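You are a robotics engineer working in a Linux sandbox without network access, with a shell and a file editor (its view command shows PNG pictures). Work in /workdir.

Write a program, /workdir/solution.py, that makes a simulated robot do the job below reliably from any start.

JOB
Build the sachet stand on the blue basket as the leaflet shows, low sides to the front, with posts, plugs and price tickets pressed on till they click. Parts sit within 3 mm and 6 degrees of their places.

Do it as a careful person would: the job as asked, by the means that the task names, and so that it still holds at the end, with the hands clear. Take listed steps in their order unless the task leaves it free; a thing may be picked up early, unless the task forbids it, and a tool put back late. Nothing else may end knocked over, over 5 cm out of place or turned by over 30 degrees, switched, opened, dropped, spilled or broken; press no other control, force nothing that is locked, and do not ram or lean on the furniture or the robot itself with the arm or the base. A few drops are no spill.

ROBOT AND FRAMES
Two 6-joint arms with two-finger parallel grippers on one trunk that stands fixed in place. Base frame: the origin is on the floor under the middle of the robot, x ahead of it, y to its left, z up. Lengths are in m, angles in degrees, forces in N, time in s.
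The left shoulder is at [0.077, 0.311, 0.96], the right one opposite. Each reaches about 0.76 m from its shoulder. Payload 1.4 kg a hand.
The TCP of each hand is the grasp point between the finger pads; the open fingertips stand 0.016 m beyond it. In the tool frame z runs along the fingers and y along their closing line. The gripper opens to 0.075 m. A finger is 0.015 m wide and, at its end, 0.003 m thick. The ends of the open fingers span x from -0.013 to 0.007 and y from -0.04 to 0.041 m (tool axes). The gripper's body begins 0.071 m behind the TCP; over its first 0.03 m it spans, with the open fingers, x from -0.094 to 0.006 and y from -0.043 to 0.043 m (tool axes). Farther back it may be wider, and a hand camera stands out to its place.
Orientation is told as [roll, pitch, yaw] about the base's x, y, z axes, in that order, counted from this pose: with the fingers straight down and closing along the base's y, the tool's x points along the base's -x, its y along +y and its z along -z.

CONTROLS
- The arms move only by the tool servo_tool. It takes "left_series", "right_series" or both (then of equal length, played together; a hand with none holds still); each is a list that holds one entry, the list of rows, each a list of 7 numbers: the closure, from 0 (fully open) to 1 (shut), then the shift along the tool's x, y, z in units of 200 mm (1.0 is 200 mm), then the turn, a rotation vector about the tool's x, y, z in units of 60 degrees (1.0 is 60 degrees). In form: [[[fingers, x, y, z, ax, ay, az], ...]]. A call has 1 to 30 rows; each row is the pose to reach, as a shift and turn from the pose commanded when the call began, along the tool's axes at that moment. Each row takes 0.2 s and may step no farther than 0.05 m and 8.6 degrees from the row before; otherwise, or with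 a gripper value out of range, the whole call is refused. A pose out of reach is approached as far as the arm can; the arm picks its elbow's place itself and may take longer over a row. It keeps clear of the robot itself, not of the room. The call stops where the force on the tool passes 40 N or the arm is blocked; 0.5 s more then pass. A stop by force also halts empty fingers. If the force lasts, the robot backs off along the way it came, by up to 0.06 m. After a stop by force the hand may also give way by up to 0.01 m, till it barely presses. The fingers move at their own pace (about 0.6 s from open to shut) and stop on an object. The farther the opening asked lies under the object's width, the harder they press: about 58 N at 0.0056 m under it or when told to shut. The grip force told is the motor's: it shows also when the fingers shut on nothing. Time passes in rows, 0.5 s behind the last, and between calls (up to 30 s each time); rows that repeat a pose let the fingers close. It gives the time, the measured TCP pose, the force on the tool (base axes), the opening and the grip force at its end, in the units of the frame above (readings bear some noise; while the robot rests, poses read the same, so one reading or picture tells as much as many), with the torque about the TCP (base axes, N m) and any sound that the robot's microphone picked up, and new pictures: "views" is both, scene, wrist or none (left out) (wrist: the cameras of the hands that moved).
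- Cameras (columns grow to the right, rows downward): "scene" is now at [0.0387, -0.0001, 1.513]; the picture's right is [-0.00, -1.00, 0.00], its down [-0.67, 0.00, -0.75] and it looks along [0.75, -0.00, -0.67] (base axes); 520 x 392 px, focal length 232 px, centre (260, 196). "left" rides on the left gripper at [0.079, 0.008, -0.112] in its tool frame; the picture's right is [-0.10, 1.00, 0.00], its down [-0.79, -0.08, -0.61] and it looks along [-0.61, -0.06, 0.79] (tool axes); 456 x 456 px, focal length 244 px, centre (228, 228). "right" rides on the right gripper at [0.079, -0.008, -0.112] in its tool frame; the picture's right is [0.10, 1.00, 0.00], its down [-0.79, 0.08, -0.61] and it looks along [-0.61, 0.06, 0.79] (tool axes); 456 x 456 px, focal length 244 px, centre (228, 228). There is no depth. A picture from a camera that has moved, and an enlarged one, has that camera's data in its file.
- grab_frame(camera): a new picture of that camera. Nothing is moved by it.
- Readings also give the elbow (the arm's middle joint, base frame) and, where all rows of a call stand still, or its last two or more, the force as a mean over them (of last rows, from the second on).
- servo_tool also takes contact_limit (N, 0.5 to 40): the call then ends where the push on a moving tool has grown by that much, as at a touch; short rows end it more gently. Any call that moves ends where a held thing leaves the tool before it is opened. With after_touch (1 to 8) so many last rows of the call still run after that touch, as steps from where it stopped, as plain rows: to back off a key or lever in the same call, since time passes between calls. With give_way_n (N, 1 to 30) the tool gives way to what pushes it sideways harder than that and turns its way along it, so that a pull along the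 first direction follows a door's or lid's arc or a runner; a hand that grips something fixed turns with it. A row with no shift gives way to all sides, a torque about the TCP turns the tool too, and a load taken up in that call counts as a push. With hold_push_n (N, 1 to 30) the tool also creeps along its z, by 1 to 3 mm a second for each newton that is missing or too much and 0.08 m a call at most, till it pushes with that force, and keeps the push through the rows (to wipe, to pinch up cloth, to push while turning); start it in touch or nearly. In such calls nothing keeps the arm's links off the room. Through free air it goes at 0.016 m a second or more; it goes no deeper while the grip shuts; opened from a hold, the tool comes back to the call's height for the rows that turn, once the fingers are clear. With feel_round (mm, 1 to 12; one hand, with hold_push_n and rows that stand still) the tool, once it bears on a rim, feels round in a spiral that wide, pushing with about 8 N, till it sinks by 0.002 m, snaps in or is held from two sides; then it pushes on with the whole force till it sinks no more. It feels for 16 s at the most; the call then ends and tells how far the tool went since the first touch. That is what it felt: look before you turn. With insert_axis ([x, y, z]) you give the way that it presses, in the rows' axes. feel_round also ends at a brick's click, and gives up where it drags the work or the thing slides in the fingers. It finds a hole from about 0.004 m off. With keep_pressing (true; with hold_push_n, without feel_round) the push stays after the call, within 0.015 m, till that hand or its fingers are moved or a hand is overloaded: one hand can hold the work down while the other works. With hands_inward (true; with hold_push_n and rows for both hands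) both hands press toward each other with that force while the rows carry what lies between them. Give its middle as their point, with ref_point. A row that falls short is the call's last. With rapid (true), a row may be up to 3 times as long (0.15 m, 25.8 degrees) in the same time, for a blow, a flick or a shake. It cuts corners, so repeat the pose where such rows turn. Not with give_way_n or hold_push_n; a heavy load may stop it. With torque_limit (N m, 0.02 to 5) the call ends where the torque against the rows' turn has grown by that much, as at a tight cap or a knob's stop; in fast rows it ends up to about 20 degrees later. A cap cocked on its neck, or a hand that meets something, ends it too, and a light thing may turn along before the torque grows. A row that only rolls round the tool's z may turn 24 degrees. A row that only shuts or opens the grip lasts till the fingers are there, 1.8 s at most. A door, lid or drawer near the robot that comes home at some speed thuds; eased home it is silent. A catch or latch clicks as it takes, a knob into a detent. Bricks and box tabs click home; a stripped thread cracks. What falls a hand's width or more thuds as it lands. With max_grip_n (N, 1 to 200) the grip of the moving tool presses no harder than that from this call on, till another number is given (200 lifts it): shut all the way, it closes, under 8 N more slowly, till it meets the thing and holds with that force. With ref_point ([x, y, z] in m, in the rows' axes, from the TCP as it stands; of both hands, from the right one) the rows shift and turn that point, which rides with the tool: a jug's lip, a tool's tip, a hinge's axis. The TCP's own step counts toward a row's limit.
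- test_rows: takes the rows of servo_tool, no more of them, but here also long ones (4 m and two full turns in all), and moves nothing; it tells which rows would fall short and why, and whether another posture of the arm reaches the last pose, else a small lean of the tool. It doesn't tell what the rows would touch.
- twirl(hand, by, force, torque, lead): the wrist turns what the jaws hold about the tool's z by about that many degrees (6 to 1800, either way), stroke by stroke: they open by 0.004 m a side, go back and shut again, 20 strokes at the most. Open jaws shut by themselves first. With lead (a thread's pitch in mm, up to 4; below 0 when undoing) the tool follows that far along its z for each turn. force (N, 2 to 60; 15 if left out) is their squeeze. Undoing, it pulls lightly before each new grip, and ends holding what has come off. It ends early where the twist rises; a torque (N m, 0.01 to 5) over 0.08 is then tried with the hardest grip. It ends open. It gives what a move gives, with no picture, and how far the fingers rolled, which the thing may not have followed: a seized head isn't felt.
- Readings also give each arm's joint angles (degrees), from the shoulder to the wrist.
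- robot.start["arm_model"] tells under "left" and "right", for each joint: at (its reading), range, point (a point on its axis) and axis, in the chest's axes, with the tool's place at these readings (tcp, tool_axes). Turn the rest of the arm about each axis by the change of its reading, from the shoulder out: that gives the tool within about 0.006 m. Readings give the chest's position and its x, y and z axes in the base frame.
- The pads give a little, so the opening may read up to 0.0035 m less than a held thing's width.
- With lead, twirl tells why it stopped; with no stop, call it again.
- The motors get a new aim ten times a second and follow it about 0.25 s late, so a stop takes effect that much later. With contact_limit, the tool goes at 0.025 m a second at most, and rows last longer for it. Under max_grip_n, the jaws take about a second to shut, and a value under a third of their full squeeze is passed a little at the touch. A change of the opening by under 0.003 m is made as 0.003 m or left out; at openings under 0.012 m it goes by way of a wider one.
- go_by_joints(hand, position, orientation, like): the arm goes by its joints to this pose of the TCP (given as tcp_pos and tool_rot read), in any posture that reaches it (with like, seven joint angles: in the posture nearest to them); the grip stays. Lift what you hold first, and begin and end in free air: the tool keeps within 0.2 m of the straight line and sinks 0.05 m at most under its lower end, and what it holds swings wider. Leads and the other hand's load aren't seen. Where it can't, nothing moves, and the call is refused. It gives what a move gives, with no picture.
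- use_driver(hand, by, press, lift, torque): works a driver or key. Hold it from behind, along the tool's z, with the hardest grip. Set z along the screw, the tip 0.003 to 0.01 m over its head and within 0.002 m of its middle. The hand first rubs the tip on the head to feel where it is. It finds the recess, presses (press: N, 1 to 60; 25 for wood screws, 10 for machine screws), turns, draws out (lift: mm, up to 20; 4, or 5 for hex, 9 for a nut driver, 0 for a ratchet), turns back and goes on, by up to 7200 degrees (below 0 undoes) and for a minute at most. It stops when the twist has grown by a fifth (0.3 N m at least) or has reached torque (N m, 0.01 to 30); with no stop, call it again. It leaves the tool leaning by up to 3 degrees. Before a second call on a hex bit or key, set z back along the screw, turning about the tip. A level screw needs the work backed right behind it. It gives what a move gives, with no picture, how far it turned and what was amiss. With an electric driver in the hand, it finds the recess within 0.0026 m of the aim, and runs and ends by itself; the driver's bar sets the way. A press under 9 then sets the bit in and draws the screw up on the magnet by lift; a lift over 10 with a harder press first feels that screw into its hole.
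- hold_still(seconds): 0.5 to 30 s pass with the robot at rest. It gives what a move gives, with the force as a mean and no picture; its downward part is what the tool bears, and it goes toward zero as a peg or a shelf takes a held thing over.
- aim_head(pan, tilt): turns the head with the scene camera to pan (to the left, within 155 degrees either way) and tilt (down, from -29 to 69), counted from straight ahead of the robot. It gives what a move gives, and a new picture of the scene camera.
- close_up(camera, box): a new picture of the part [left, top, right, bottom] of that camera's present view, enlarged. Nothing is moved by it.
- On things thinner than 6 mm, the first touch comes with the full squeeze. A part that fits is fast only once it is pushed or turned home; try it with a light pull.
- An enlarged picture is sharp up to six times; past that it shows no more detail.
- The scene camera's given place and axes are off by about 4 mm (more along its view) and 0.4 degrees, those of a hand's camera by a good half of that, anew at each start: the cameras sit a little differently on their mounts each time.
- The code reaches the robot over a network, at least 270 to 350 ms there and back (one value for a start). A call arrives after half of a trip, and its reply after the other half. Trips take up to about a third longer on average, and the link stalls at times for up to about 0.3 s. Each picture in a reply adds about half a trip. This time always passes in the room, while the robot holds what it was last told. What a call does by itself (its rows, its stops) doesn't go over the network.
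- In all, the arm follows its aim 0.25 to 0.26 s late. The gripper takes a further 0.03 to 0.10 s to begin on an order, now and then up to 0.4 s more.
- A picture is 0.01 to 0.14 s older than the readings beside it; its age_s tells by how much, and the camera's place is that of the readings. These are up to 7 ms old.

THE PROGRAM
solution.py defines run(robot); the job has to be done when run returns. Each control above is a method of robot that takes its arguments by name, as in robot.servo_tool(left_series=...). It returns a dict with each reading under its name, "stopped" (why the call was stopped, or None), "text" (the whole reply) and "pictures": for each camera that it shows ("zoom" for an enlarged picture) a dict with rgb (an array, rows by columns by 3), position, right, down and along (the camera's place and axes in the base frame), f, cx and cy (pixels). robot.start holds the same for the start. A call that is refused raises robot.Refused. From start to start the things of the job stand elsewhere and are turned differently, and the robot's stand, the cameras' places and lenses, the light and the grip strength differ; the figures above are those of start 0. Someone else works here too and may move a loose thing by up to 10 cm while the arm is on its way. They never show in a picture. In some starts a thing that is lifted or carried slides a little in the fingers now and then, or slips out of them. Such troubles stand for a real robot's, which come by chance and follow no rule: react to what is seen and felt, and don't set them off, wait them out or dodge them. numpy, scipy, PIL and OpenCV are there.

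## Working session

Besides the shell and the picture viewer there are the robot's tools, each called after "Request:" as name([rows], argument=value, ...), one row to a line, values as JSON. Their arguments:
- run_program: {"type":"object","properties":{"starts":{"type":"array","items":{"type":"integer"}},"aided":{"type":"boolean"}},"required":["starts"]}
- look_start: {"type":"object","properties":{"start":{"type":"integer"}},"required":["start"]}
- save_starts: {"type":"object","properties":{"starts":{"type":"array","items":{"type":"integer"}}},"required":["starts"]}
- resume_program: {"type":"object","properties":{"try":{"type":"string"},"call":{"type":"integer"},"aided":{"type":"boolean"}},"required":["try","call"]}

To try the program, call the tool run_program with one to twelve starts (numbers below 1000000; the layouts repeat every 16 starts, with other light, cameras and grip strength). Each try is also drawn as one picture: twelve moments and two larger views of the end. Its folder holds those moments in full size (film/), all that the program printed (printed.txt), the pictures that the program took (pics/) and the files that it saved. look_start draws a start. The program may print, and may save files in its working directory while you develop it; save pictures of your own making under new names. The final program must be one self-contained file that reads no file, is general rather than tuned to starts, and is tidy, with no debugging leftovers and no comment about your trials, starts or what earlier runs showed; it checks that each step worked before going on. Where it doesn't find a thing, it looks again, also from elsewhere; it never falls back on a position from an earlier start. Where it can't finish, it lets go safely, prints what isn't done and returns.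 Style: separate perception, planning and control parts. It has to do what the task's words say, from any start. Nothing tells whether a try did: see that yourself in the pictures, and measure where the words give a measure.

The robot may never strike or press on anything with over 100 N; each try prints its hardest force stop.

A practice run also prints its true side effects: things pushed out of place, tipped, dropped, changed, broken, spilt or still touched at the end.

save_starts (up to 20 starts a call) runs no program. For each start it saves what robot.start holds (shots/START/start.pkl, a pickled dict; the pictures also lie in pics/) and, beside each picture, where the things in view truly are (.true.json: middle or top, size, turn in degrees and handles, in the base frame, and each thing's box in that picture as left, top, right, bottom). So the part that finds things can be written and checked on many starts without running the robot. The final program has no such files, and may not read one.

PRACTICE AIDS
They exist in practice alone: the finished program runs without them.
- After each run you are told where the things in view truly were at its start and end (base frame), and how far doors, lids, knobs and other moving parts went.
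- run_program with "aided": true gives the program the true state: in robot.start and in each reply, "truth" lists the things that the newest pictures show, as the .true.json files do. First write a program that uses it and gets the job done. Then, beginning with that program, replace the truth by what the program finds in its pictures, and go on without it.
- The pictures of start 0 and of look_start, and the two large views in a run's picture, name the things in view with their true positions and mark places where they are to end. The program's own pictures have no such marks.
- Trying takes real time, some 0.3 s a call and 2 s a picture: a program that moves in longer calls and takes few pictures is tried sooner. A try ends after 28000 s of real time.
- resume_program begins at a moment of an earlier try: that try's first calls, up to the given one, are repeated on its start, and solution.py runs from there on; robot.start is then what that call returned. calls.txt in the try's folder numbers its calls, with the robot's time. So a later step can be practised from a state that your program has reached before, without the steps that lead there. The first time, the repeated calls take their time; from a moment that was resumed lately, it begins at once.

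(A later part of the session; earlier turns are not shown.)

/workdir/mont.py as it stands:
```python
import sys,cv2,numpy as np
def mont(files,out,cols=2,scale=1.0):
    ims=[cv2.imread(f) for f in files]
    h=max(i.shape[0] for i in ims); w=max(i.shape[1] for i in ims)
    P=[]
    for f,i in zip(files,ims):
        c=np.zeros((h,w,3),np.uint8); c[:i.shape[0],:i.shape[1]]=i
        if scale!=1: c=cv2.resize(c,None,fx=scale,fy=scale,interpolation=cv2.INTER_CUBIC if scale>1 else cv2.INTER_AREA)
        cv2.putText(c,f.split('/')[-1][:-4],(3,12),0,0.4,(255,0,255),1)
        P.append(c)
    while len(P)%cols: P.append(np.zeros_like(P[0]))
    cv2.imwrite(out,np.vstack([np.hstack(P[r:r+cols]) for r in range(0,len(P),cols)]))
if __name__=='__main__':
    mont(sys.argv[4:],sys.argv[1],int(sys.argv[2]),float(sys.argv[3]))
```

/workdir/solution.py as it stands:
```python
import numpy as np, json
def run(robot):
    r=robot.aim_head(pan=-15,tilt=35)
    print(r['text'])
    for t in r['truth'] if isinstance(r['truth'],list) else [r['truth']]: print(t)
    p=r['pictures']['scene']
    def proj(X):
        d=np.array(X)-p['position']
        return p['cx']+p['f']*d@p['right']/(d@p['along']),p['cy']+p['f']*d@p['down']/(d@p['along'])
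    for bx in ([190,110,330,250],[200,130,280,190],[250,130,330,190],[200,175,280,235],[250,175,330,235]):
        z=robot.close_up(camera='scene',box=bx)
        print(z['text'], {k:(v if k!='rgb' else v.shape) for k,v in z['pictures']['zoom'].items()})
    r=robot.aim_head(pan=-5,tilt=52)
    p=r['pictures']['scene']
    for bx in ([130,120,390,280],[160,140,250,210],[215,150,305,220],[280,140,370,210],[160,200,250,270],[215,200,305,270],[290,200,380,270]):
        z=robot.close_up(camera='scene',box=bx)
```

View /workdir/pics/m.png

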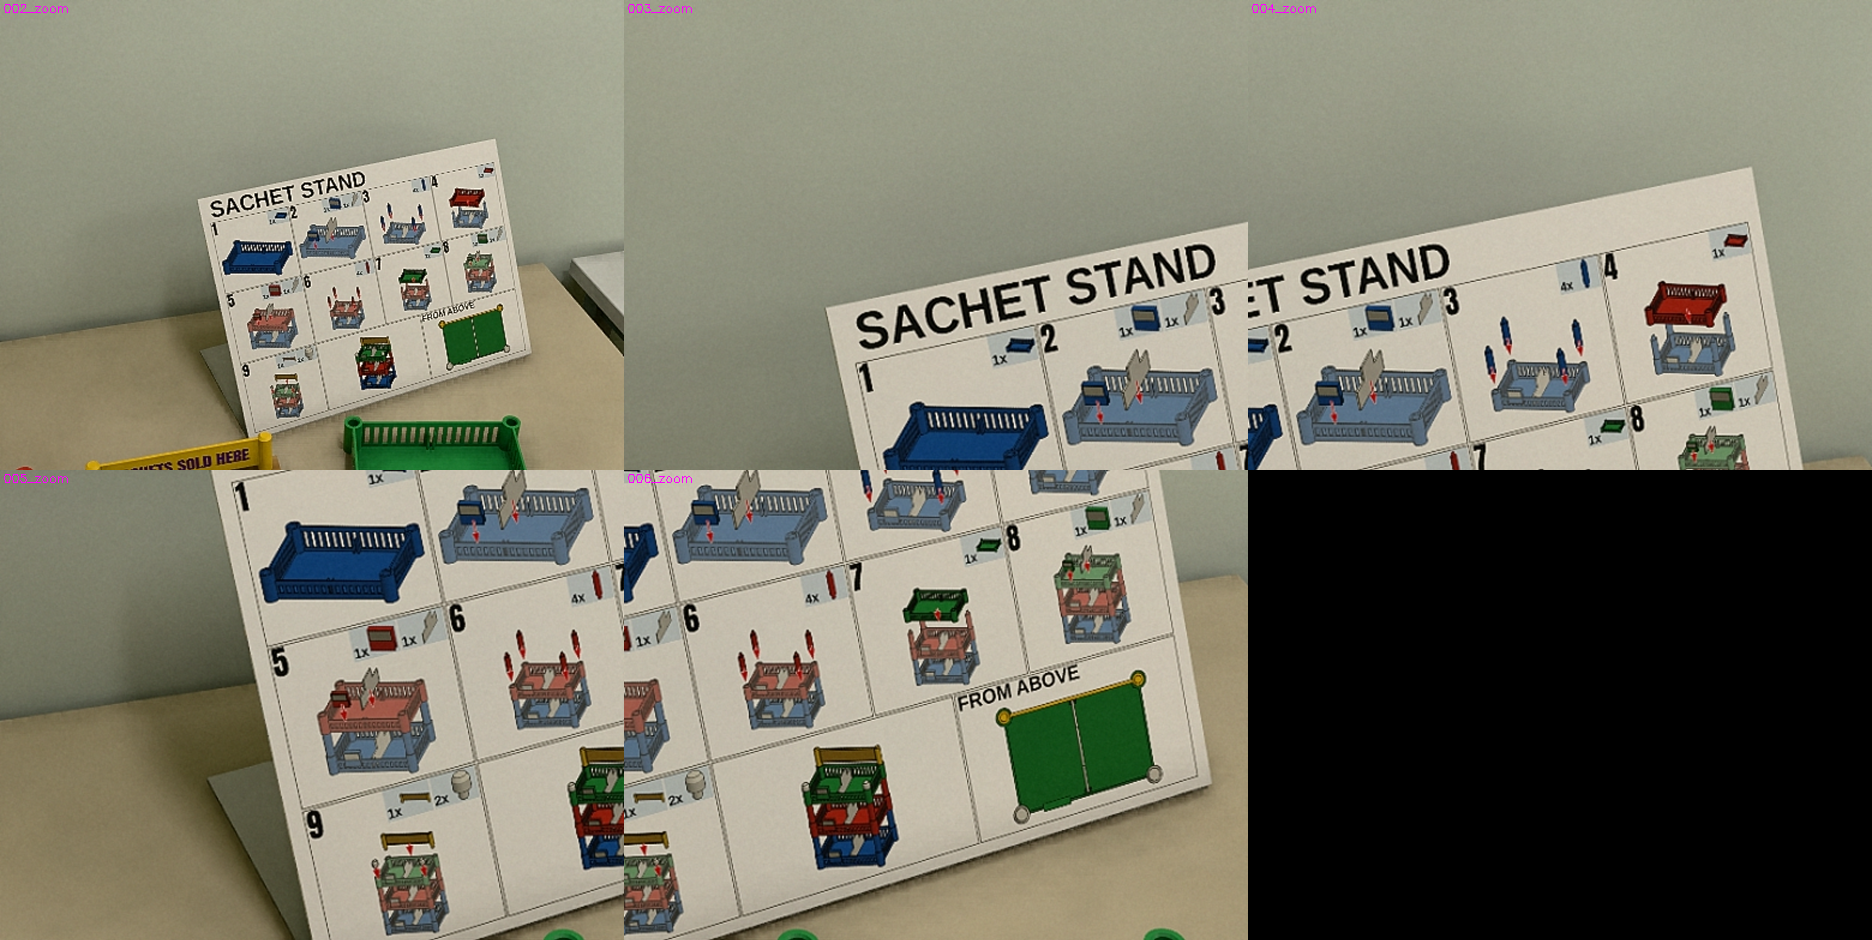

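View /workdir/pics/m2.png

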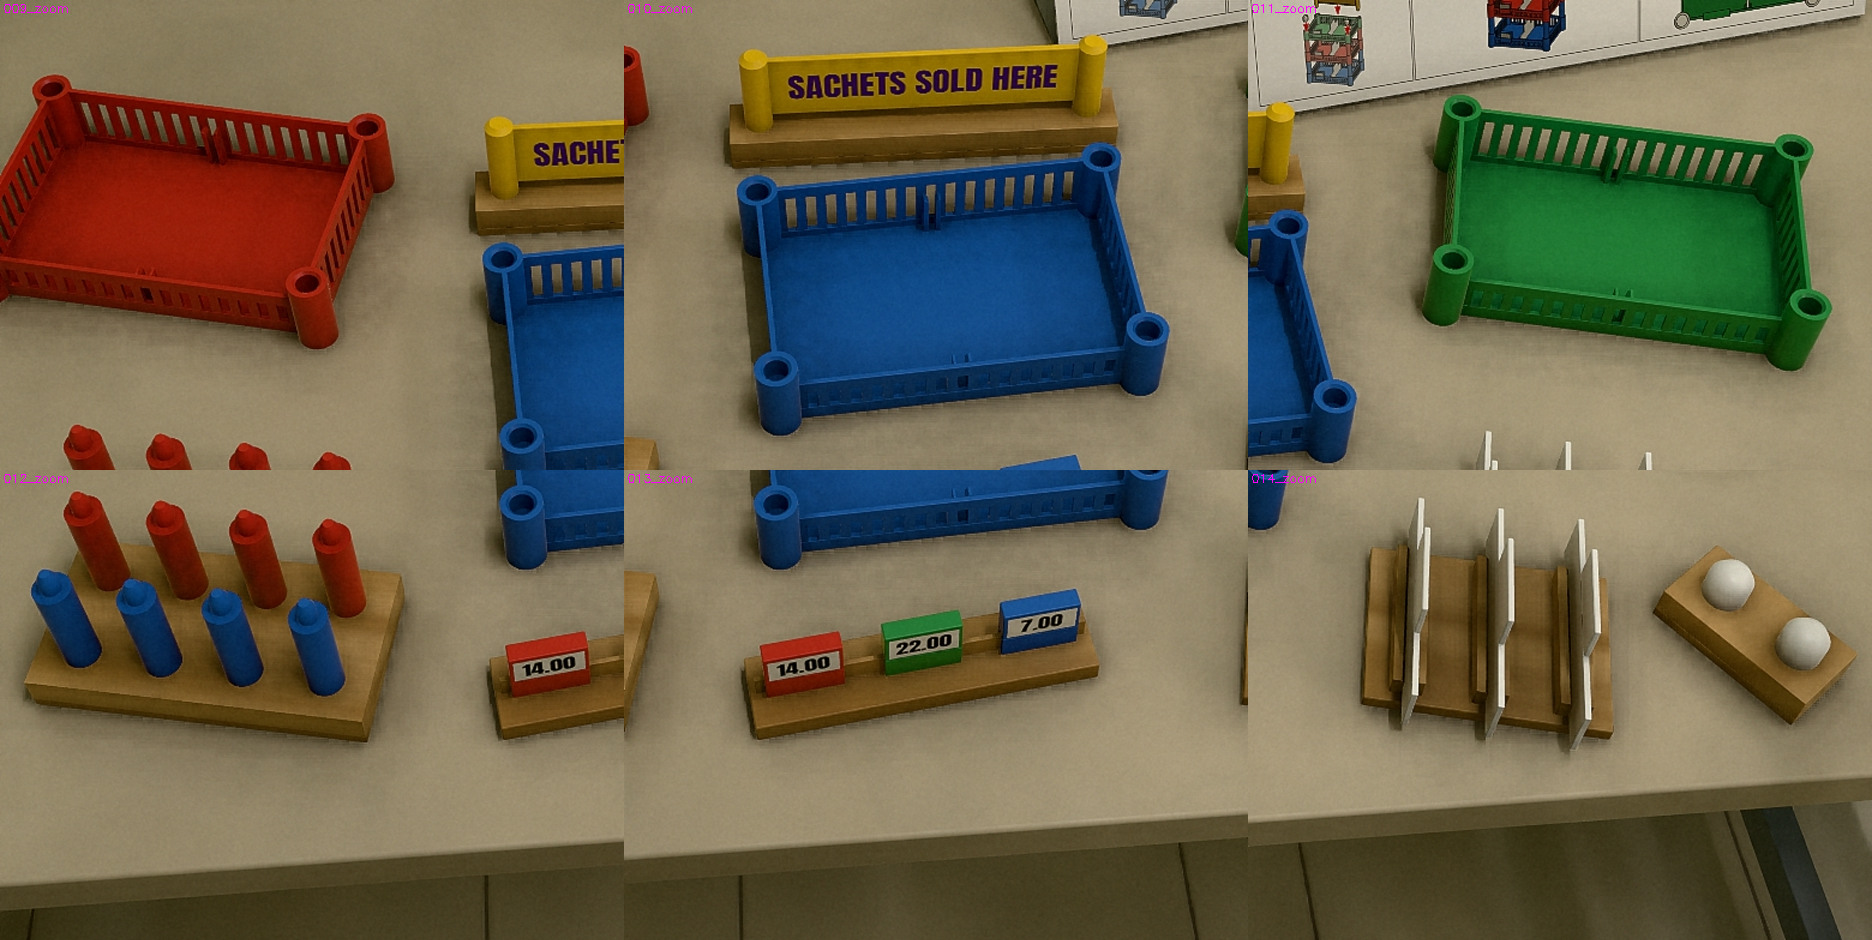

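View /workdir/runs/003_start11/film.png

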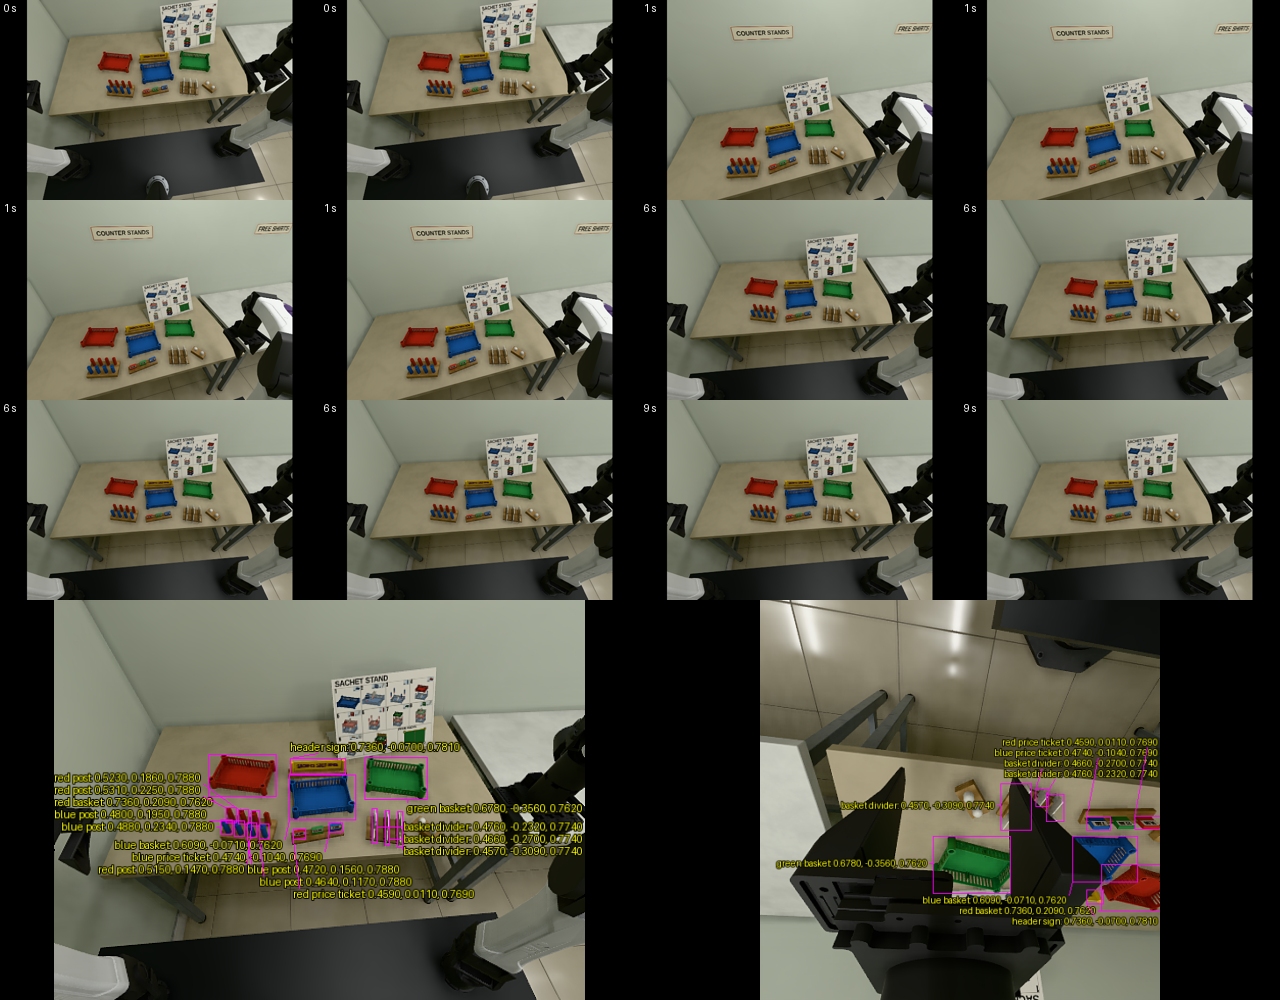

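```bash
cd /workdir; python3 -c "
import json,pickle,numpy as np,collections
sizes={}
for i in range(16):
    T={}
    for c in ['scene','left','right']:
        for t in json.load(open(f'shots/{i}/pics/000_{c}.true.json'))['things']:
            T[(t['name'],tuple(t.get('centre',t.get('top',[]))))]=t
            sizes[t['name']]=(t.get('size'),t.get('foot_top_z'),[k for k in t])
    g=collections.defaultdict(list)
    for (n,c),t in T.items(): g[n].append(list(c[:2])+[t.get('yaw',0)])
    d=pickle.load(open(f'shots/{i}/start.pkl','rb'))
    print(i,'f',[d['pictures'][c]['f'] for c in d['pictures']],'chest',d['chest position'], 'tz',[t['foot_top_z'][0] for t in T.values() if t['name']=='blue basket'])
    print('   ',' | '.join(n.replace(' basket','B').replace('price ticket','T')+'%d %.2f %.2f %d'%(len(v),*np.mean(v,0)) for n,v in sorted(g.items())))
for k,v in sizes.items(): print(k,v)
"
```

```text
0 f [232.4, 244.1, 244.1] chest [-0.0, 0.0, 0.9601] tz [0.74]
    basket divider2 0.52 -0.28 -94 | blueB1 0.64 -0.04 -97 | blue post4 0.49 0.24 -87 | blue T1 0.49 -0.11 -96 | greenB1 0.69 -0.35 -92 | header sign1 0.77 -0.04 -90 | redB1 0.73 0.22 -117 | red post4 0.54 0.25 -87 | red T1 0.50 0.01 -96
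1 f [196.9, 244.1, 244.1] chest [0.0002, -0.0001, 0.9599] tz [0.74]
    basket divider3 0.48 -0.27 -92 | blueB1 0.61 -0.07 -75 | blue post4 0.47 0.26 -118 | blue T1 0.47 -0.01 -87 | greenB1 0.69 -0.33 -93 | header sign1 0.75 -0.06 -89 | redB1 0.70 0.21 -79 | red post3 0.52 0.25 -118 | red T1 0.46 0.11 -87
2 f [248.1, 244.1, 244.1] chest [0.0, 0.0, 0.96] tz [0.74]
    basket divider2 0.46 -0.28 -92 | blueB1 0.64 -0.05 -89 | blue post4 0.46 0.18 -68 | blue T1 0.48 -0.08 -82 | greenB1 0.69 -0.31 -73 | header sign1 0.78 -0.05 -99 | redB1 0.80 0.20 -74 | red post4 0.50 0.20 -68 | red T1 0.47 0.03 -82
3 f [218.2, 244.1, 244.1] chest [-0.0, 0.0002, 0.96] tz [0.74]
    basket divider3 0.48 -0.25 -89 | blueB1 0.59 -0.05 -83 | blue post4 0.46 0.18 -66 | blue T1 0.47 -0.13 -89 | greenB1 0.65 -0.35 -84 | header sign1 0.76 -0.11 -84 | redB1 0.69 0.21 -81 | red post3 0.49 0.22 -66 | red T1 0.46 -0.02 -89
4 f [251.5, 244.1, 244.1] chest [-0.0, 0.0, 0.9601] tz [0.74]
    basket divider3 0.51 -0.28 -77 | blueB1 0.60 -0.07 -90 | blue post4 0.47 0.15 -93 | blue T1 0.49 -0.14 -89 | greenB1 0.68 -0.36 -99 | header sign1 0.78 -0.08 -107 | redB1 0.76 0.25 -105 | red post3 0.51 0.17 -93 | red T1 0.49 -0.03 -89
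5 f [260.9, 244.1, 244.1] chest [0.0001, -0.0001, 0.96] tz [0.74]
    basket divider3 0.50 -0.27 -95 | blueB1 0.61 -0.05 -83 | blue post4 0.44 0.22 -97 | blue T1 0.46 -0.14 -93 | greenB1 0.67 -0.34 -79 | green T1 0.46 -0.08 -93 | header sign1 0.74 -0.04 -83 | redB1 0.70 0.26 -76 | red post2 0.48 0.22 -97 | red T1 0.47 -0.02 -93
6 f [229.7, 244.1, 244.1] chest [-0.0002, -0.0001, 0.9601] tz [0.74]
    basket divider3 0.49 -0.25 -96 | blueB1 0.64 -0.04 -86 | blue post4 0.47 0.17 -79 | blue T1 0.51 -0.12 -81 | greenB1 0.68 -0.33 -97 | header sign1 0.76 -0.05 -90 | redB1 0.66 0.21 -94 | red post3 0.51 0.19 -79 | red T1 0.49 -0.01 -81
7 f [232.7, 244.1, 244.1] chest [-0.0001, -0.0001, 0.96] tz [0.74]
    basket divider3 0.48 -0.22 -88 | blueB1 0.64 -0.07 -88 | blue post4 0.46 0.22 -88 | blue T1 0.47 -0.04 -112 | greenB1 0.68 -0.37 -72 | header sign1 0.76 -0.06 -94 | redB1 0.72 0.20 -80 | red post3 0.51 0.24 -88 | red T1 0.52 0.06 -112
8 f [212.6, 244.1, 244.1] chest [-0.0001, -0.0002, 0.9598] tz [0.74]
    basket divider3 0.46 -0.27 -96 | blueB1 0.62 -0.04 -86 | blue post4 0.45 0.22 -84 | blue T1 0.47 -0.11 -94 | greenB1 0.69 -0.31 -92 | header sign1 0.74 -0.05 -89 | redB1 0.71 0.23 -56 | red post3 0.49 0.25 -84 | red T1 0.48 0.01 -94
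9 f [222.8, 244.1, 244.1] chest [-0.0, 0.0001, 0.9601] tz [0.74]
    basket divider2 0.51 -0.27 -94 | blueB1 0.62 -0.08 -94 | blue post4 0.48 0.18 -85 | blue T1 0.50 -0.08 -74 | greenB1 0.69 -0.35 -108 | header sign1 0.76 -0.08 -82 | redB1 0.67 0.20 -90 | red post4 0.52 0.18 -85 | red T1 0.47 0.03 -74
10 f [231.3, 244.1, 244.1] chest [0.0001, -0.0002, 0.96] tz [0.74]
    basket divider3 0.47 -0.28 -92 | blueB1 0.62 -0.07 -89 | blue post4 0.48 0.17 -99 | blue T1 0.46 -0.09 -93 | greenB1 0.65 -0.35 -93 | header sign1 0.79 -0.09 -61 | redB1 0.68 0.21 -106 | red post3 0.53 0.18 -99 | red T1 0.47 0.03 -93
11 f [259.9, 244.1, 244.1] chest [-0.0, 0.0, 0.96] tz [0.74]
    basket divider3 0.47 -0.27 -104 | blueB1 0.61 -0.07 -87 | blue post4 0.48 0.18 -102 | blue T1 0.47 -0.10 -83 | greenB1 0.68 -0.36 -104 | header sign1 0.74 -0.07 -91 | redB1 0.74 0.21 -104 | red post3 0.52 0.19 -102 | red T1 0.46 0.01 -83
12 f [249.0, 244.1, 244.1] chest [0.0001, -0.0001, 0.9601] tz [0.74]
    basket divider2 0.53 -0.25 -93 | blueB1 0.60 -0.06 -93 | blue post4 0.46 0.16 -77 | blue T1 0.45 -0.09 -92 | greenB1 0.68 -0.36 -93 | header sign1 0.78 -0.08 -82 | redB1 0.72 0.21 -81 | red post4 0.51 0.17 -77 | red T1 0.45 0.02 -92
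13 f [214.4, 244.1, 244.1] chest [0.0, 0.0001, 0.9602] tz [0.74]
    basket divider3 0.53 -0.26 -65 | blueB1 0.64 -0.04 -94 | blue post4 0.45 0.15 -66 | blue T1 0.47 -0.09 -110 | greenB1 0.70 -0.35 -87 | header sign1 0.76 -0.06 -89 | redB1 0.71 0.22 -72 | red post3 0.48 0.18 -66 | red T1 0.51 0.02 -110
14 f [226.7, 244.1, 244.1] chest [0.0001, 0.0001, 0.9599] tz [0.74]
    basket divider3 0.49 -0.28 -95 | blueB1 0.62 -0.06 -78 | blue post4 0.47 0.20 -111 | blue T1 0.47 -0.08 -94 | greenB1 0.67 -0.35 -96 | header sign1 0.77 -0.05 -88 | redB1 0.70 0.21 -101 | red post3 0.51 0.20 -111 | red T1 0.47 0.04 -94
15 f [252.2, 244.1, 244.1] chest [-0.0001, 0.0001, 0.96] tz [0.74]
    basket divider3 0.47 -0.26 -100 | blueB1 0.62 -0.08 -87 | blue post4 0.48 0.18 -117 | blue T1 0.46 -0.12 -99 | greenB1 0.66 -0.36 -101 | header sign1 0.78 -0.08 -108 | redB1 0.71 0.24 -102 | red post3 0.53 0.17 -117 | red T1 0.48 -0.01 -99
blue basket ([0.212, 0.142, 0.044], [0.74, 0.784], ['name', 'centre', 'size', 'yaw', 'tilt', 'foot_top_z', 'box'])
red basket ([0.212, 0.142, 0.044], [0.74, 0.784], ['name', 'centre', 'size', 'yaw', 'tilt', 'foot_top_z', 'box'])
basket divider ([0.003, 0.115, 0.052], [0.748, 0.8], ['name', 'centre', 'size', 'yaw', 'tilt', 'foot_top_z', 'box'])
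green basket ([0.212, 0.142, 0.044], [0.74, 0.784], ['name', 'centre', 'size', 'yaw', 'tilt', 'foot_top_z', 'box'])
header sign ([0.206, 0.016, 0.066], [0.748, 0.814], ['name', 'centre', 'size', 'yaw', 'tilt', 'foot_top_z', 'box'])
blue price ticket ([0.038, 0.01, 0.034], [0.752, 0.786], ['name', 'centre', 'size', 'yaw', 'tilt', 'foot_top_z', 'box'])
blue post ([0.018, 0.018, 0.081], [0.748, 0.829], ['name', 'centre', 'size', 'yaw', 'tilt', 'foot_top_z', 'box'])
red price ticket ([0.038, 0.01, 0.034], [0.752, 0.786], ['name', 'centre', 'size', 'yaw', 'tilt', 'foot_top_z'])
red post ([0.018, 0.018, 0.081], [0.748, 0.829], ['name', 'centre', 'size', 'yaw', 'tilt', 'foot_top_z', 'box'])
green price ticket ([0.038, 0.01, 0.034], [0.752, 0.786], ['name', 'centre', 'size', 'yaw', 'tilt', 'foot_top_z', 'box'])
```

```bash
cd /workdir; mkdir -p src exp
cat > exp/base.py <<'E'
import numpy as np, pickle, json
from scipy.spatial.transform import Rotation as Rot
DOWN=np.diag([-1.,1,-1])
def pose(R=None,p=(0,0,0)):
    T=np.eye(4); T[:3,3]=p
    if R is not None: T[:3,:3]=R
    return T
def inv(T): return pose(T[:3,:3].T,-T[:3,:3].T@T[:3,3])
def rot(ax,deg): return Rot.from_euler(ax,deg,degrees=True).as_matrix()
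def toolR(az,tilt,roll=0): return rot('z',az)@rot('y',-tilt)@DOWN@rot('z',roll)
def read(r,h): return pose(rot('xyz',r[h+'_tool_rot'])@DOWN,r[h+'_tcp_pos'])
class Bot:
    def __init__(s,robot):
        s.r=robot; s.last=dict(robot.start); s.log=[]
        s.cmd={h:read(robot.start,h) for h in('left','right')}
        for h in s.cmd: s.cmd[h][:3,:3]=DOWN
        s.g={'left':0.,'right':0.}
    def note(s,r,tag=''):
        s.last.update(r); s.log.append(dict(tag=tag,cmd={h:s.cmd[h].copy() for h in s.cmd},r=r)); return r
    def move(s,h,T,g=None,tag='',step=0.03,hold=0,**kw):
        if g is not None: s.g[h]=g
        D=inv(s.cmd[h])@T; v=Rot.from_matrix(D[:3,:3]).as_rotvec(degrees=True); p=D[:3,3]
        n=int(max(1,np.ceil(np.linalg.norm(p)/step),np.ceil(np.linalg.norm(v)/6.5))); n=min(n,30-hold)
        rows=[[s.g[h],*(p*k/n/0.2),*(v*k/n/60)] for k in list(range(1,n+1))+[n]*hold]
        r=s.r.servo_tool(**{h+'_series':[[[float(x) for x in w] for w in rows]]},**kw)
        s.cmd[h]=T.copy(); s.note(r,tag)
        E=read(r,h)
        print(tag,h,'err mm',np.round((E[:3,3]-T[:3,3])*1e3,1),'deg',np.round(Rot.from_matrix(E[:3,:3]@T[:3,:3].T).as_rotvec(degrees=True),1),'F',r[h+'_force'],r['stopped'] or '')
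        return r
    def zoom(s,cam,X,k,tag=''):
        p=s.note(s.r.grab_frame(camera=cam),tag)['pictures'][cam]
        d=np.array(X)-p['position']; u,v=p['cx']+p['f']*d@p['right']/(d@p['along']),p['cy']+p['f']*d@p['down']/(d@p['along'])
        H,W=p['rgb'].shape[:2]; w,hh=W/k/2,H/k/2
        u=np.clip(u,w,W-w); v=np.clip(v,hh,H-hh)
        return s.note(s.r.close_up(camera=cam,box=[float(u-w),float(v-hh),float(u+w),float(v+hh)]),tag)
    def save(s): pickle.dump(s.log,open('log.pkl','wb'))
E
cat > exp/e1.py <<'E'
def run(robot):
    b=Bot(robot)
    try:
        r=b.move('right',pose(toolR(0,45),(0.45,-0.36,1.0)),tag='a')
        print(r['text'])
        r=b.move('right',pose(toolR(0,55),(0.68,-0.42,0.90)),tag='leaf',views='both')
        print(r['text']); print([t['name'] for t in r['truth']])
        b.zoom('right',(0.84,-0.48,0.79),4)
        b.move('right',pose(toolR(0,45),(0.45,-0.36,1.0)),tag='a')
        r=b.move('right',pose(toolR(76,40),(0.44,-0.38,0.86)),tag='div',views='wrist')
        print([t for t in r['truth'] if 'plug' in t['name']],[t['name'] for t in r['truth']])
        b.zoom('right',(0.457,-0.309,0.774),2.2)
        b.move('right',pose(toolR(40,20),(0.36,-0.30,1.0)),tag='a')
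        r=b.move('right',pose(toolR(97,35),(0.482,-0.17,0.86)),tag='tick',views='wrist')
        b.zoom('right',(0.474,-0.104,0.769),5)
        r=b.move('right',pose(toolR(90,0),(0.36,-0.10,1.0)),tag='show',views='both')
        r=b.move('left',pose(toolR(-90,50),(0.36,0.12,1.1)),tag='show',views='both')
        print([t['name'] for t in r['truth']])
        r=b.move('right',pose(toolR(0,0),(0.36,-0.10,1.0)),tag='show',views='both')
        b.zoom('left',(0.36,-0.1,1.05),2)
        r=b.note(robot.aim_head(pan=-75,tilt=69))
        print([t for t in r['truth']][-5:])
    finally: b.save()
E
cat exp/base.py exp/e1.py > solution.py
```

```text
(no output)
```

Request:
run_program(starts=[11], aided=true)

```text
start 11: the program ran to its end; ended at 34 s after 18 calls; force stops 0; side effects: none; picture: runs/004_start11/film.png
truly, at the start (base frame, m): blue basket middle [0.609, -0.071, 0.762], turned -87.0 degrees; basket divider middle [0.476, -0.232, 0.774], turned -104.0 degrees; red basket middle [0.736, 0.209, 0.762], turned -104.0 degrees; basket divider middle [0.466, -0.27, 0.774], turned -104.0 degrees; green basket middle [0.678, -0.356, 0.762], turned -104.0 degrees; basket divider middle [0.457, -0.309, 0.774], turned -104.0 degrees; header sign middle [0.736, -0.07, 0.781], turned -91.0 degrees; blue price ticket middle [0.474, -0.104, 0.769], turned -83.0 degrees; blue post middle [0.488, 0.234, 0.788], turned -102.0 degrees; blue post middle [0.48, 0.195, 0.788], turned -102.0 degrees; blue post middle [0.472, 0.156, 0.788], turned -102.0 degrees; blue post middle [0.464, 0.117, 0.788], turned -102.0 degrees; red price ticket middle [0.459, 0.011, 0.769], turned -83.0 degrees; red post middle [0.531, 0.225, 0.788], turned -102.0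 degrees; red post middle [0.523, 0.186, 0.788], turned -102.0 degrees; red post middle [0.515, 0.147, 0.788], turned -102.0 degrees
truly, at the end (base frame, m): blue basket middle [0.609, -0.071, 0.762], turned -87.0 degrees; basket divider middle [0.476, -0.232, 0.774], turned -104.0 degrees; red basket middle [0.736, 0.209, 0.762], turned -104.0 degrees; basket divider middle [0.466, -0.27, 0.774], turned -104.0 degrees; green basket middle [0.678, -0.356, 0.762], turned -104.0 degrees; basket divider middle [0.457, -0.309, 0.774], turned -104.0 degrees; header sign middle [0.736, -0.07, 0.781], turned -91.0 degrees; blue price ticket middle [0.474, -0.104, 0.769], turned -83.0 degrees; blue post middle [0.488, 0.234, 0.788], turned -102.0 degrees; blue post middle [0.48, 0.195, 0.788], turned -102.0 degrees; blue post middle [0.472, 0.156, 0.788], turned -102.0 degrees; blue post middle [0.464, 0.117, 0.788], turned -102.0 degrees; red price ticket middle [0.459, 0.011, 0.769], turned -83.0 degrees; red post middle [0.531, 0.225, 0.788], turned -102.0 degrees; red post middle [0.523, 0.186, 0.788], turned -102.0 degrees; red post middle [0.515, 0.147, 0.788], turned -102.0 degrees
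6]
left_elbow: [0.098, 0.3231, 1.2232]
right_tcp_pos: [0.6787, -0.4202, 0.9055]
right_tool_rot: [-2.3, -55.5, 1.6]
right_force: [-11.3, 3.3, -0.8]
right_wrist_torque: [-0.06, -0.04, -0.06]
right_grip_width: 0.075
right_grasp_force: 0.1
right_joint angles: [-13.0, 47.4, 0.0, 70.2, 7.5, 80.3, -8.3]
right_elbow: [0.2689, -0.348, 1.139]
right joints allow a turn about the tool's z of: [120.0, -110.0]
chest position: [-0.0, 0.0, 0.96]
chest axes: [[1.0, 0.0, 0.0], [0.0, 1.0, 0.0], [0.0, 0.0, 1.0]]
head pan, tilt: [-7.5, 61.8]
['blue basket', 'basket divider', 'red basket', 'basket divider', 'green basket', 'basket divider', 'header sign', 'blue price ticket', 'blue post', 'blue post', 'blue post', 'blue post', 'red price ticket', 'red post', 'red post', 'red post']
a right err mm [ 3.  -2.4  2.7] deg [-0.3 -1.1  0.1] F [4.4, -1.9, 1.4] 
div right err mm [0.4 1.1 2.5] deg [-0.7 -0.6 -0.2] F [-2.2, 2.4, -0.4] 
[] ['blue basket', 'basket divider', 'red basket', 'basket divider', 'green basket', 'basket divider', 'header sign', 'blue price ticket', 'blue post', 'blue post', 'blue post', 'blue post', 'red price ticket', 'red post', 'red post', 'red post']
a right err mm [-0.2 -1.2 -8.4] deg [-0.   0.8  0.2] F [0.5, -0.1, -2.4] 
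tick right err mm [ 1.8 -4.2  1. ] deg [-0.9 -0.8 -1. ] F [1.5, -0.5, 0.4] 
show right err mm [ 1.7 -0.5 -1.7] deg [ 0.4 -0.2  0.1] F [-1.4, -3.1, -1.1] 
show left err mm [-0.9  2.7 -6.8] deg [1.7 0.4 0.9] F [0.6, 0.9, 0.5] 
['blue basket', 'basket divider', 'red basket', 'basket divider', 'green basket', 'basket divider', 'header sign', 'blue price ticket', 'blue post', 'blue post', 'blue post', 'blue post', 'red price ticket', 'red post', 'red post', 'red post']
show right err mm [ 2.   3.  -3.1] deg [-0.2 -0.4  0.8] F [3.4, 1.9, 1.4] 
[{'name': 'blue post', 'centre': [0.464, 0.117, 0.788], 'size': [0.018, 0.018, 0.081], 'yaw': -102.0, 'tilt': 0, 'foot_top_z': [0.748, 0.829]}, {'name': 'red price ticket', 'centre': [0.459, 0.011, 0.769], 'size': [0.038, 0.01, 0.034], 'yaw': -83.0, 'tilt': 0, 'foot_top_z': [0.752, 0.786]}, {'name': 'red post', 'centre': [0.531, 0.225, 0.788], 'size': [0.018, 0.018, 0.081], 'yaw': -102.0, 'tilt': 0, 'foot_top_z': [0.748, 0.829]}, {'name': 'red post', 'centre': [0.523, 0.186, 0.788], 'size': [0.018, 0.018, 0.081], 'yaw': -102.0, 'tilt': 0, 'foot_top_z': [0.748, 0.829]}, {'name': 'red post', 'centre': [0.515, 0.147, 0.788], 'size': [0.018, 0.018, 0.081], 'yaw': -102.0, 'tilt': 0, 'foot_top_z': [0.748, 0.829]}]
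```

```bash
cd /workdir; ls runs/004_start11/pics/*.png | xargs -n1 basename | tr '\n' ' '; python3 mont.py pics/m.png 4 1 $(ls runs/004_start11/pics/*.png | grep -v 000_ )
```

```text
000_left.png 000_right.png 000_scene.png 002_right.png 002_scene.png 003_right.png 004_zoom.png 006_right.png 008_right.png 009_zoom.png 011_right.png 013_right.png 014_zoom.png 015_right.png 015_scene.png 016_left.png 016_scene.png 017_right.png 017_scene.png 018_left.png 019_zoom.png 020_scene.png 
```

View /workdir/pics/m.png

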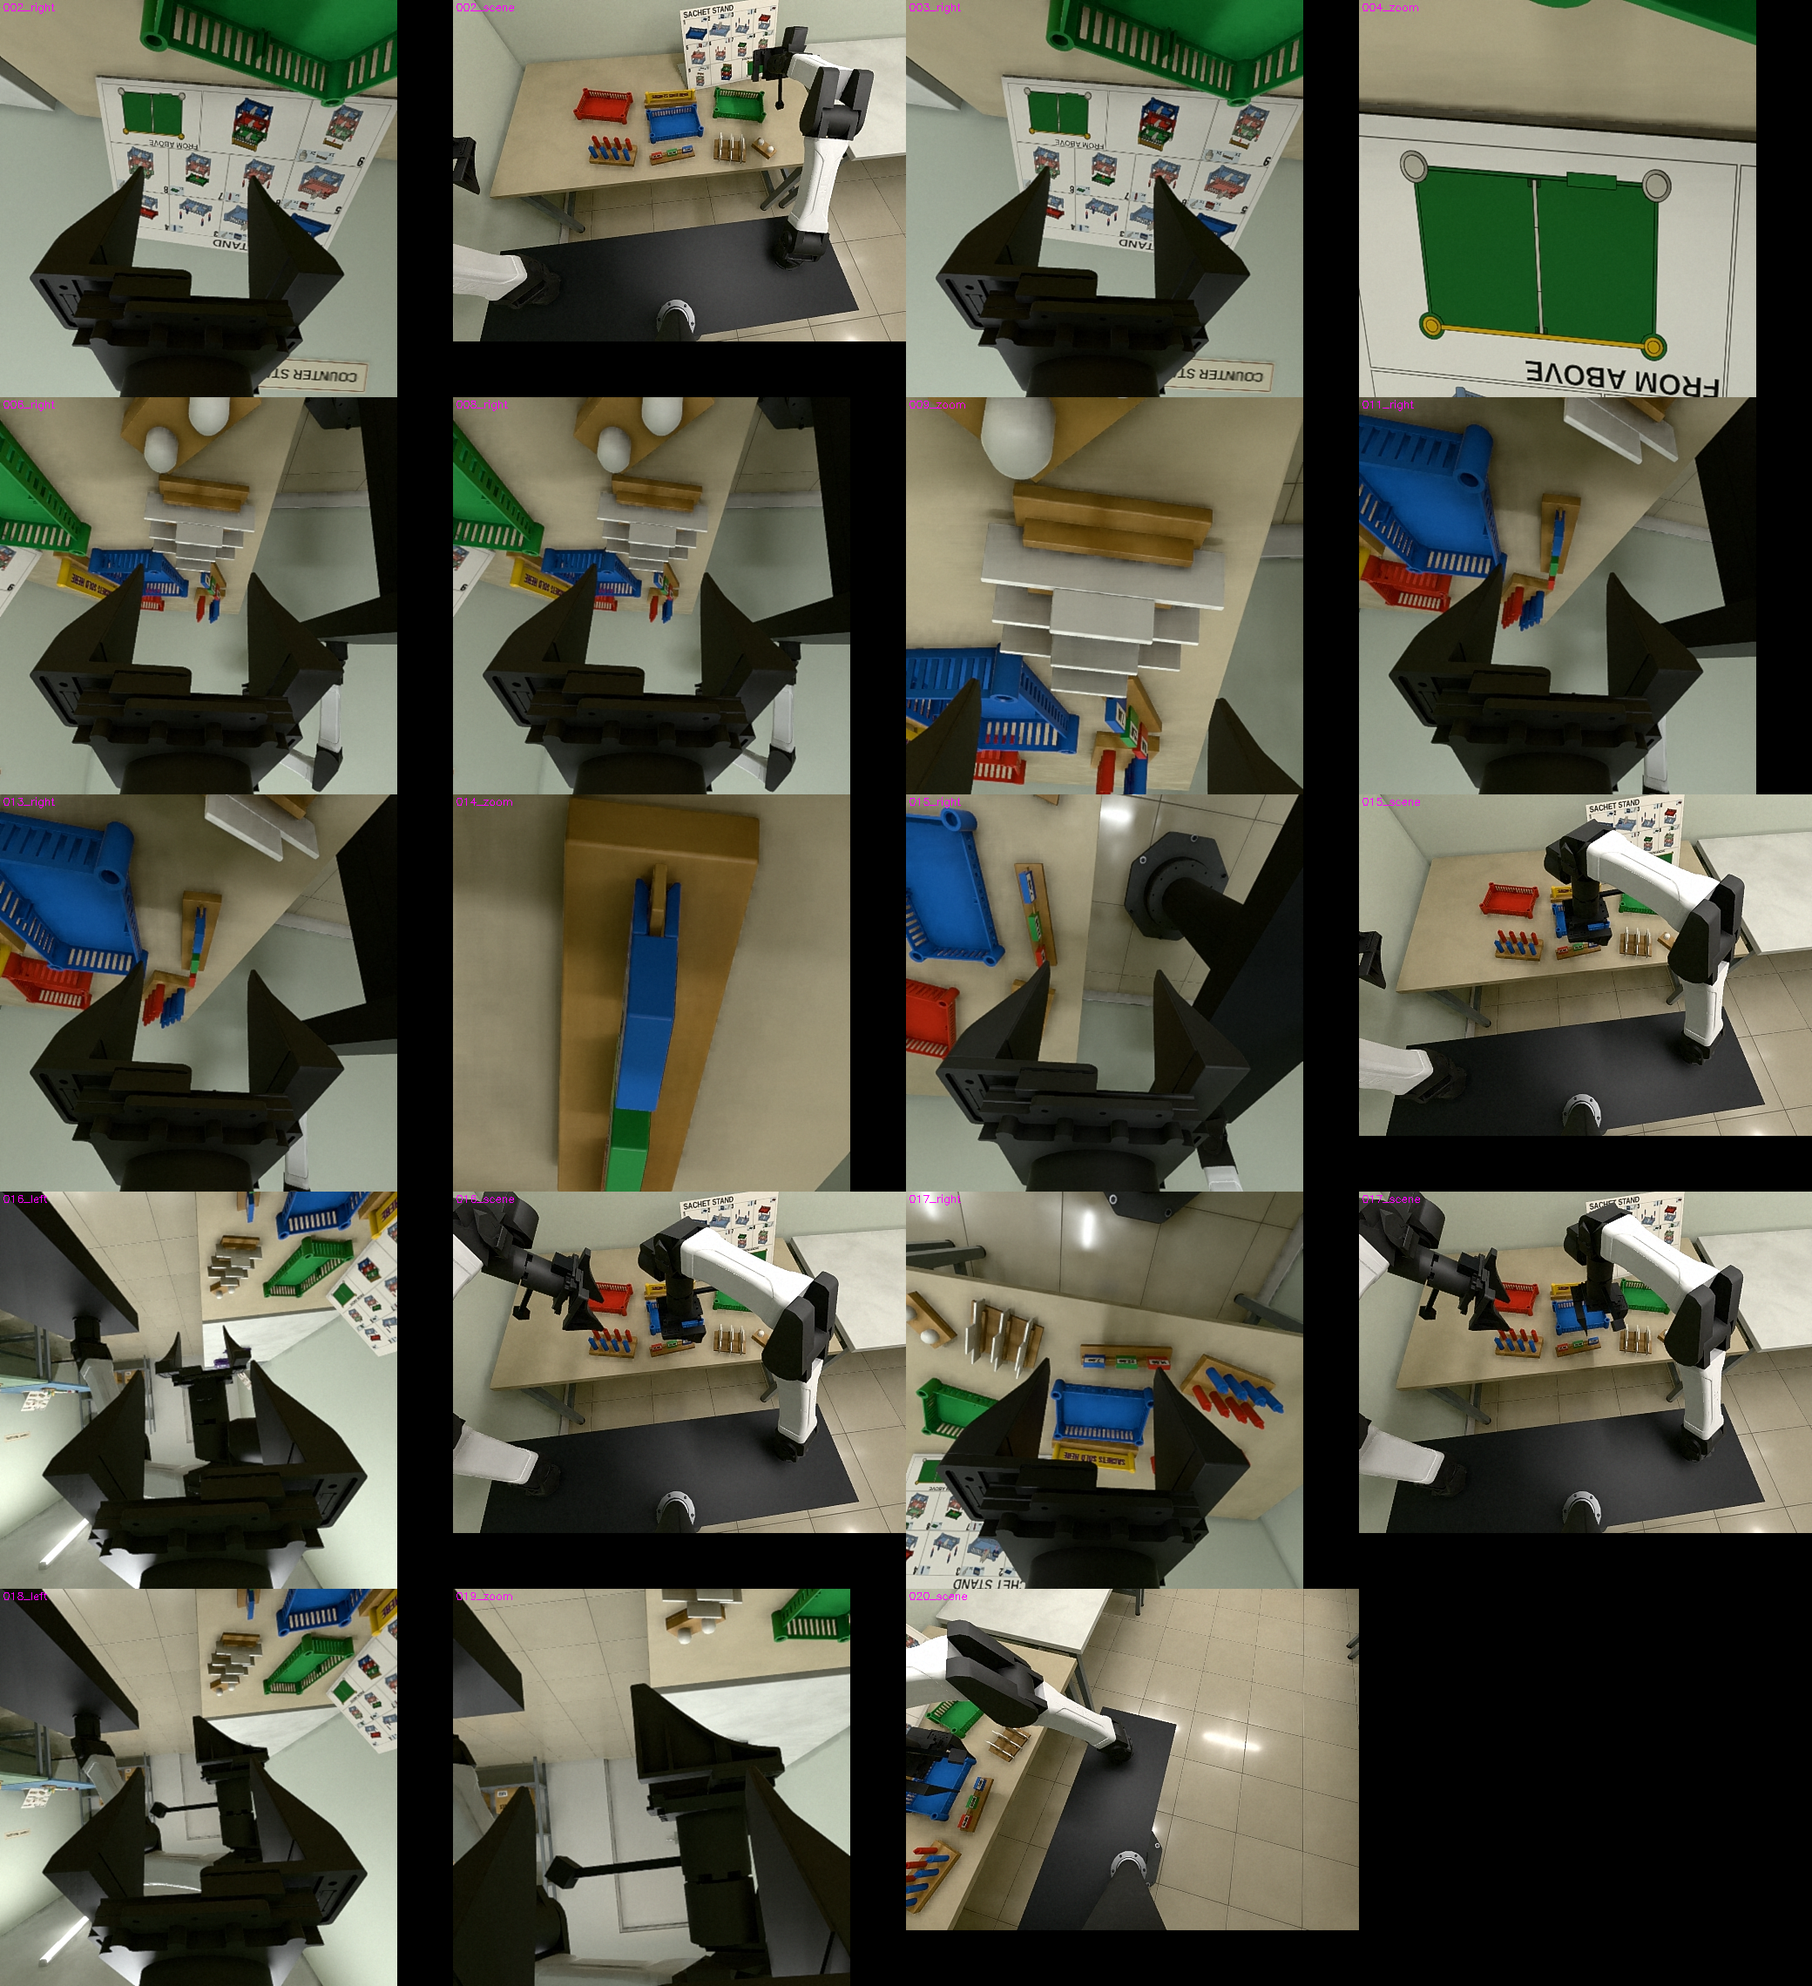

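```bash
cd /workdir; cat > tools.py <<'E'
import numpy as np, cv2, json
def loadpic(f):
    p={k:(np.array(v) if isinstance(v,list) else v) for k,v in json.load(open(f[:-4]+'.json')).items()}
    p['rgb']=cv2.imread(f)[:,:,::-1].copy(); return p
def proj(p,X):
    d=np.asarray(X)-p['position']; z=d@p['along']
    return np.stack([p['cx']+p['f']*(d@p['right'])/z,p['cy']+p['f']*(d@p['down'])/z],-1)
def ortho(p,o,ex,ey,xr,yr,s=6,grid=10,gamma=1.0):
    xs=np.arange(xr[0],xr[1],1/s); ys=np.arange(yr[1],yr[0],-1/s)
    X=np.array(o)+xs[None,:,None]*1e-3*np.array(ex)+ys[:,None,None]*1e-3*np.array(ey)
    uv=(proj(p,X)-0.5).astype(np.float32)
    im=cv2.remap(p['rgb'][:,:,::-1].copy(),uv[...,0],uv[...,1],cv2.INTER_CUBIC)
    im=(255*(im/255.)**gamma).astype(np.uint8)
    return gridon(im,xr,yr,s,grid)
def gridon(im,xr,yr,s,grid):
    g=im.copy()
    for x in np.arange(np.ceil(xr[0]/grid)*grid,xr[1],grid):
        u=int(round((x-xr[0])*s)); cv2.line(g,(u,0),(u,im.shape[0]),(255,0,255),1)
    for y in np.arange(np.ceil(yr[0]/grid)*grid,yr[1],grid):
        v=int(round((yr[1]-y)*s)); cv2.line(g,(0,v),(im.shape[1],v),(255,0,255),1)
    im=cv2.addWeighted(im,0.7,g,0.3,0)
    for x in np.arange(np.ceil(xr[0]/grid)*grid,xr[1],grid): cv2.putText(im,'%g'%x,(int((x-xr[0])*s)+1,10),0,0.33,(255,255,255),1)
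    for y in np.arange(np.ceil(yr[0]/grid)*grid,yr[1],grid): cv2.putText(im,'%g'%y,(0,int((yr[1]-y)*s)-1),0,0.33,(255,255,255),1)
    return im
def hcat(ims):
    h=max(i.shape[0] for i in ims)
    return np.hstack([np.pad(i,((0,h-i.shape[0]),(0,4),(0,0))) for i in ims])
def vcat(ims):
    w=max(i.shape[1] for i in ims)
    return np.vstack([np.pad(i,((0,4),(0,w-i.shape[1]),(0,0))) for i in ims])
E
python3 - <<'E'
from tools import *
import sys; sys.path.insert(0,'exp')
from base import *
p=loadpic('runs/004_start11/pics/004_zoom.png')
k=2080/1839
src=np.array([[1435-1379,168],[1681-1379,188],[1678-1379,351],[1452-1379,329]])*k-0.5
dst=np.array([[95,-60],[-95,-60],[-95,60],[95,60]],float)
g=p['rgb'].astype(np.float32).sum(2)
from scipy.ndimage import map_coordinates as mc
for it in range(6):
    H=cv2.getPerspectiveTransform(dst.astype(np.float32),src.astype(np.float32))
    f=lambda q: cv2.perspectiveTransform(q.reshape(-1,1,2),H).reshape(q.shape)
    new=[]
    for c in dst:
        a=np.linspace(0,2*np.pi,72,endpoint=False); d=np.stack([np.cos(a),np.sin(a)],1)
        rr=np.arange(6,9.8,0.05) if c[1]<0 else np.arange(3.6,6.8,0.05)
        uv=f(c+d[:,None]*rr[None,:,None]); v=mc(g,[uv[...,1],uv[...,0]],order=3); r=rr[v.argmin(1)]
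        s=np.linalg.lstsq(np.c_[d,np.ones(72)],r,rcond=None)[0]; new.append(c+s[:2])
    src=f(np.array(new))
s=5;xs=np.arange(-110,110,1/s);ys=np.arange(75,-75,-1/s)
uv=f(np.stack(np.meshgrid(xs,ys),-1)).astype(np.float32)
im=cv2.remap(p['rgb'][:,:,::-1].copy(),uv[...,0],uv[...,1],cv2.INTER_CUBIC)
xx=np.arange(-80,10,0.05); q=f(np.stack([xx,xx*0-56.8],1)); v=mc(g,[q[:,1],q[:,0]],order=3)
for a,b in((-70,-55),(-35,-20)):
    m=(xx>a)&(xx<b); print(xx[m][v[m].argmin()])
a=gridon((255*(im/255.)**0.7).astype(np.uint8),(-110,110),(-75,75),s,10)
L=pickle.load(open('runs/004_start11/log.pkl','rb'))
T=read(L[-1]['r'],'right')
b=ortho(loadpic('runs/004_start11/pics/019_zoom.png'),T[:3,3]+T[:3,1]*0.0,T[:3,0],-T[:3,2],(-130,120),(-30,200),3.2,20,0.5)
cv2.imwrite('pics/m.png',hcat([a,b]))
E
```

```text
-64.50000000000088
-26.70000000000303
```

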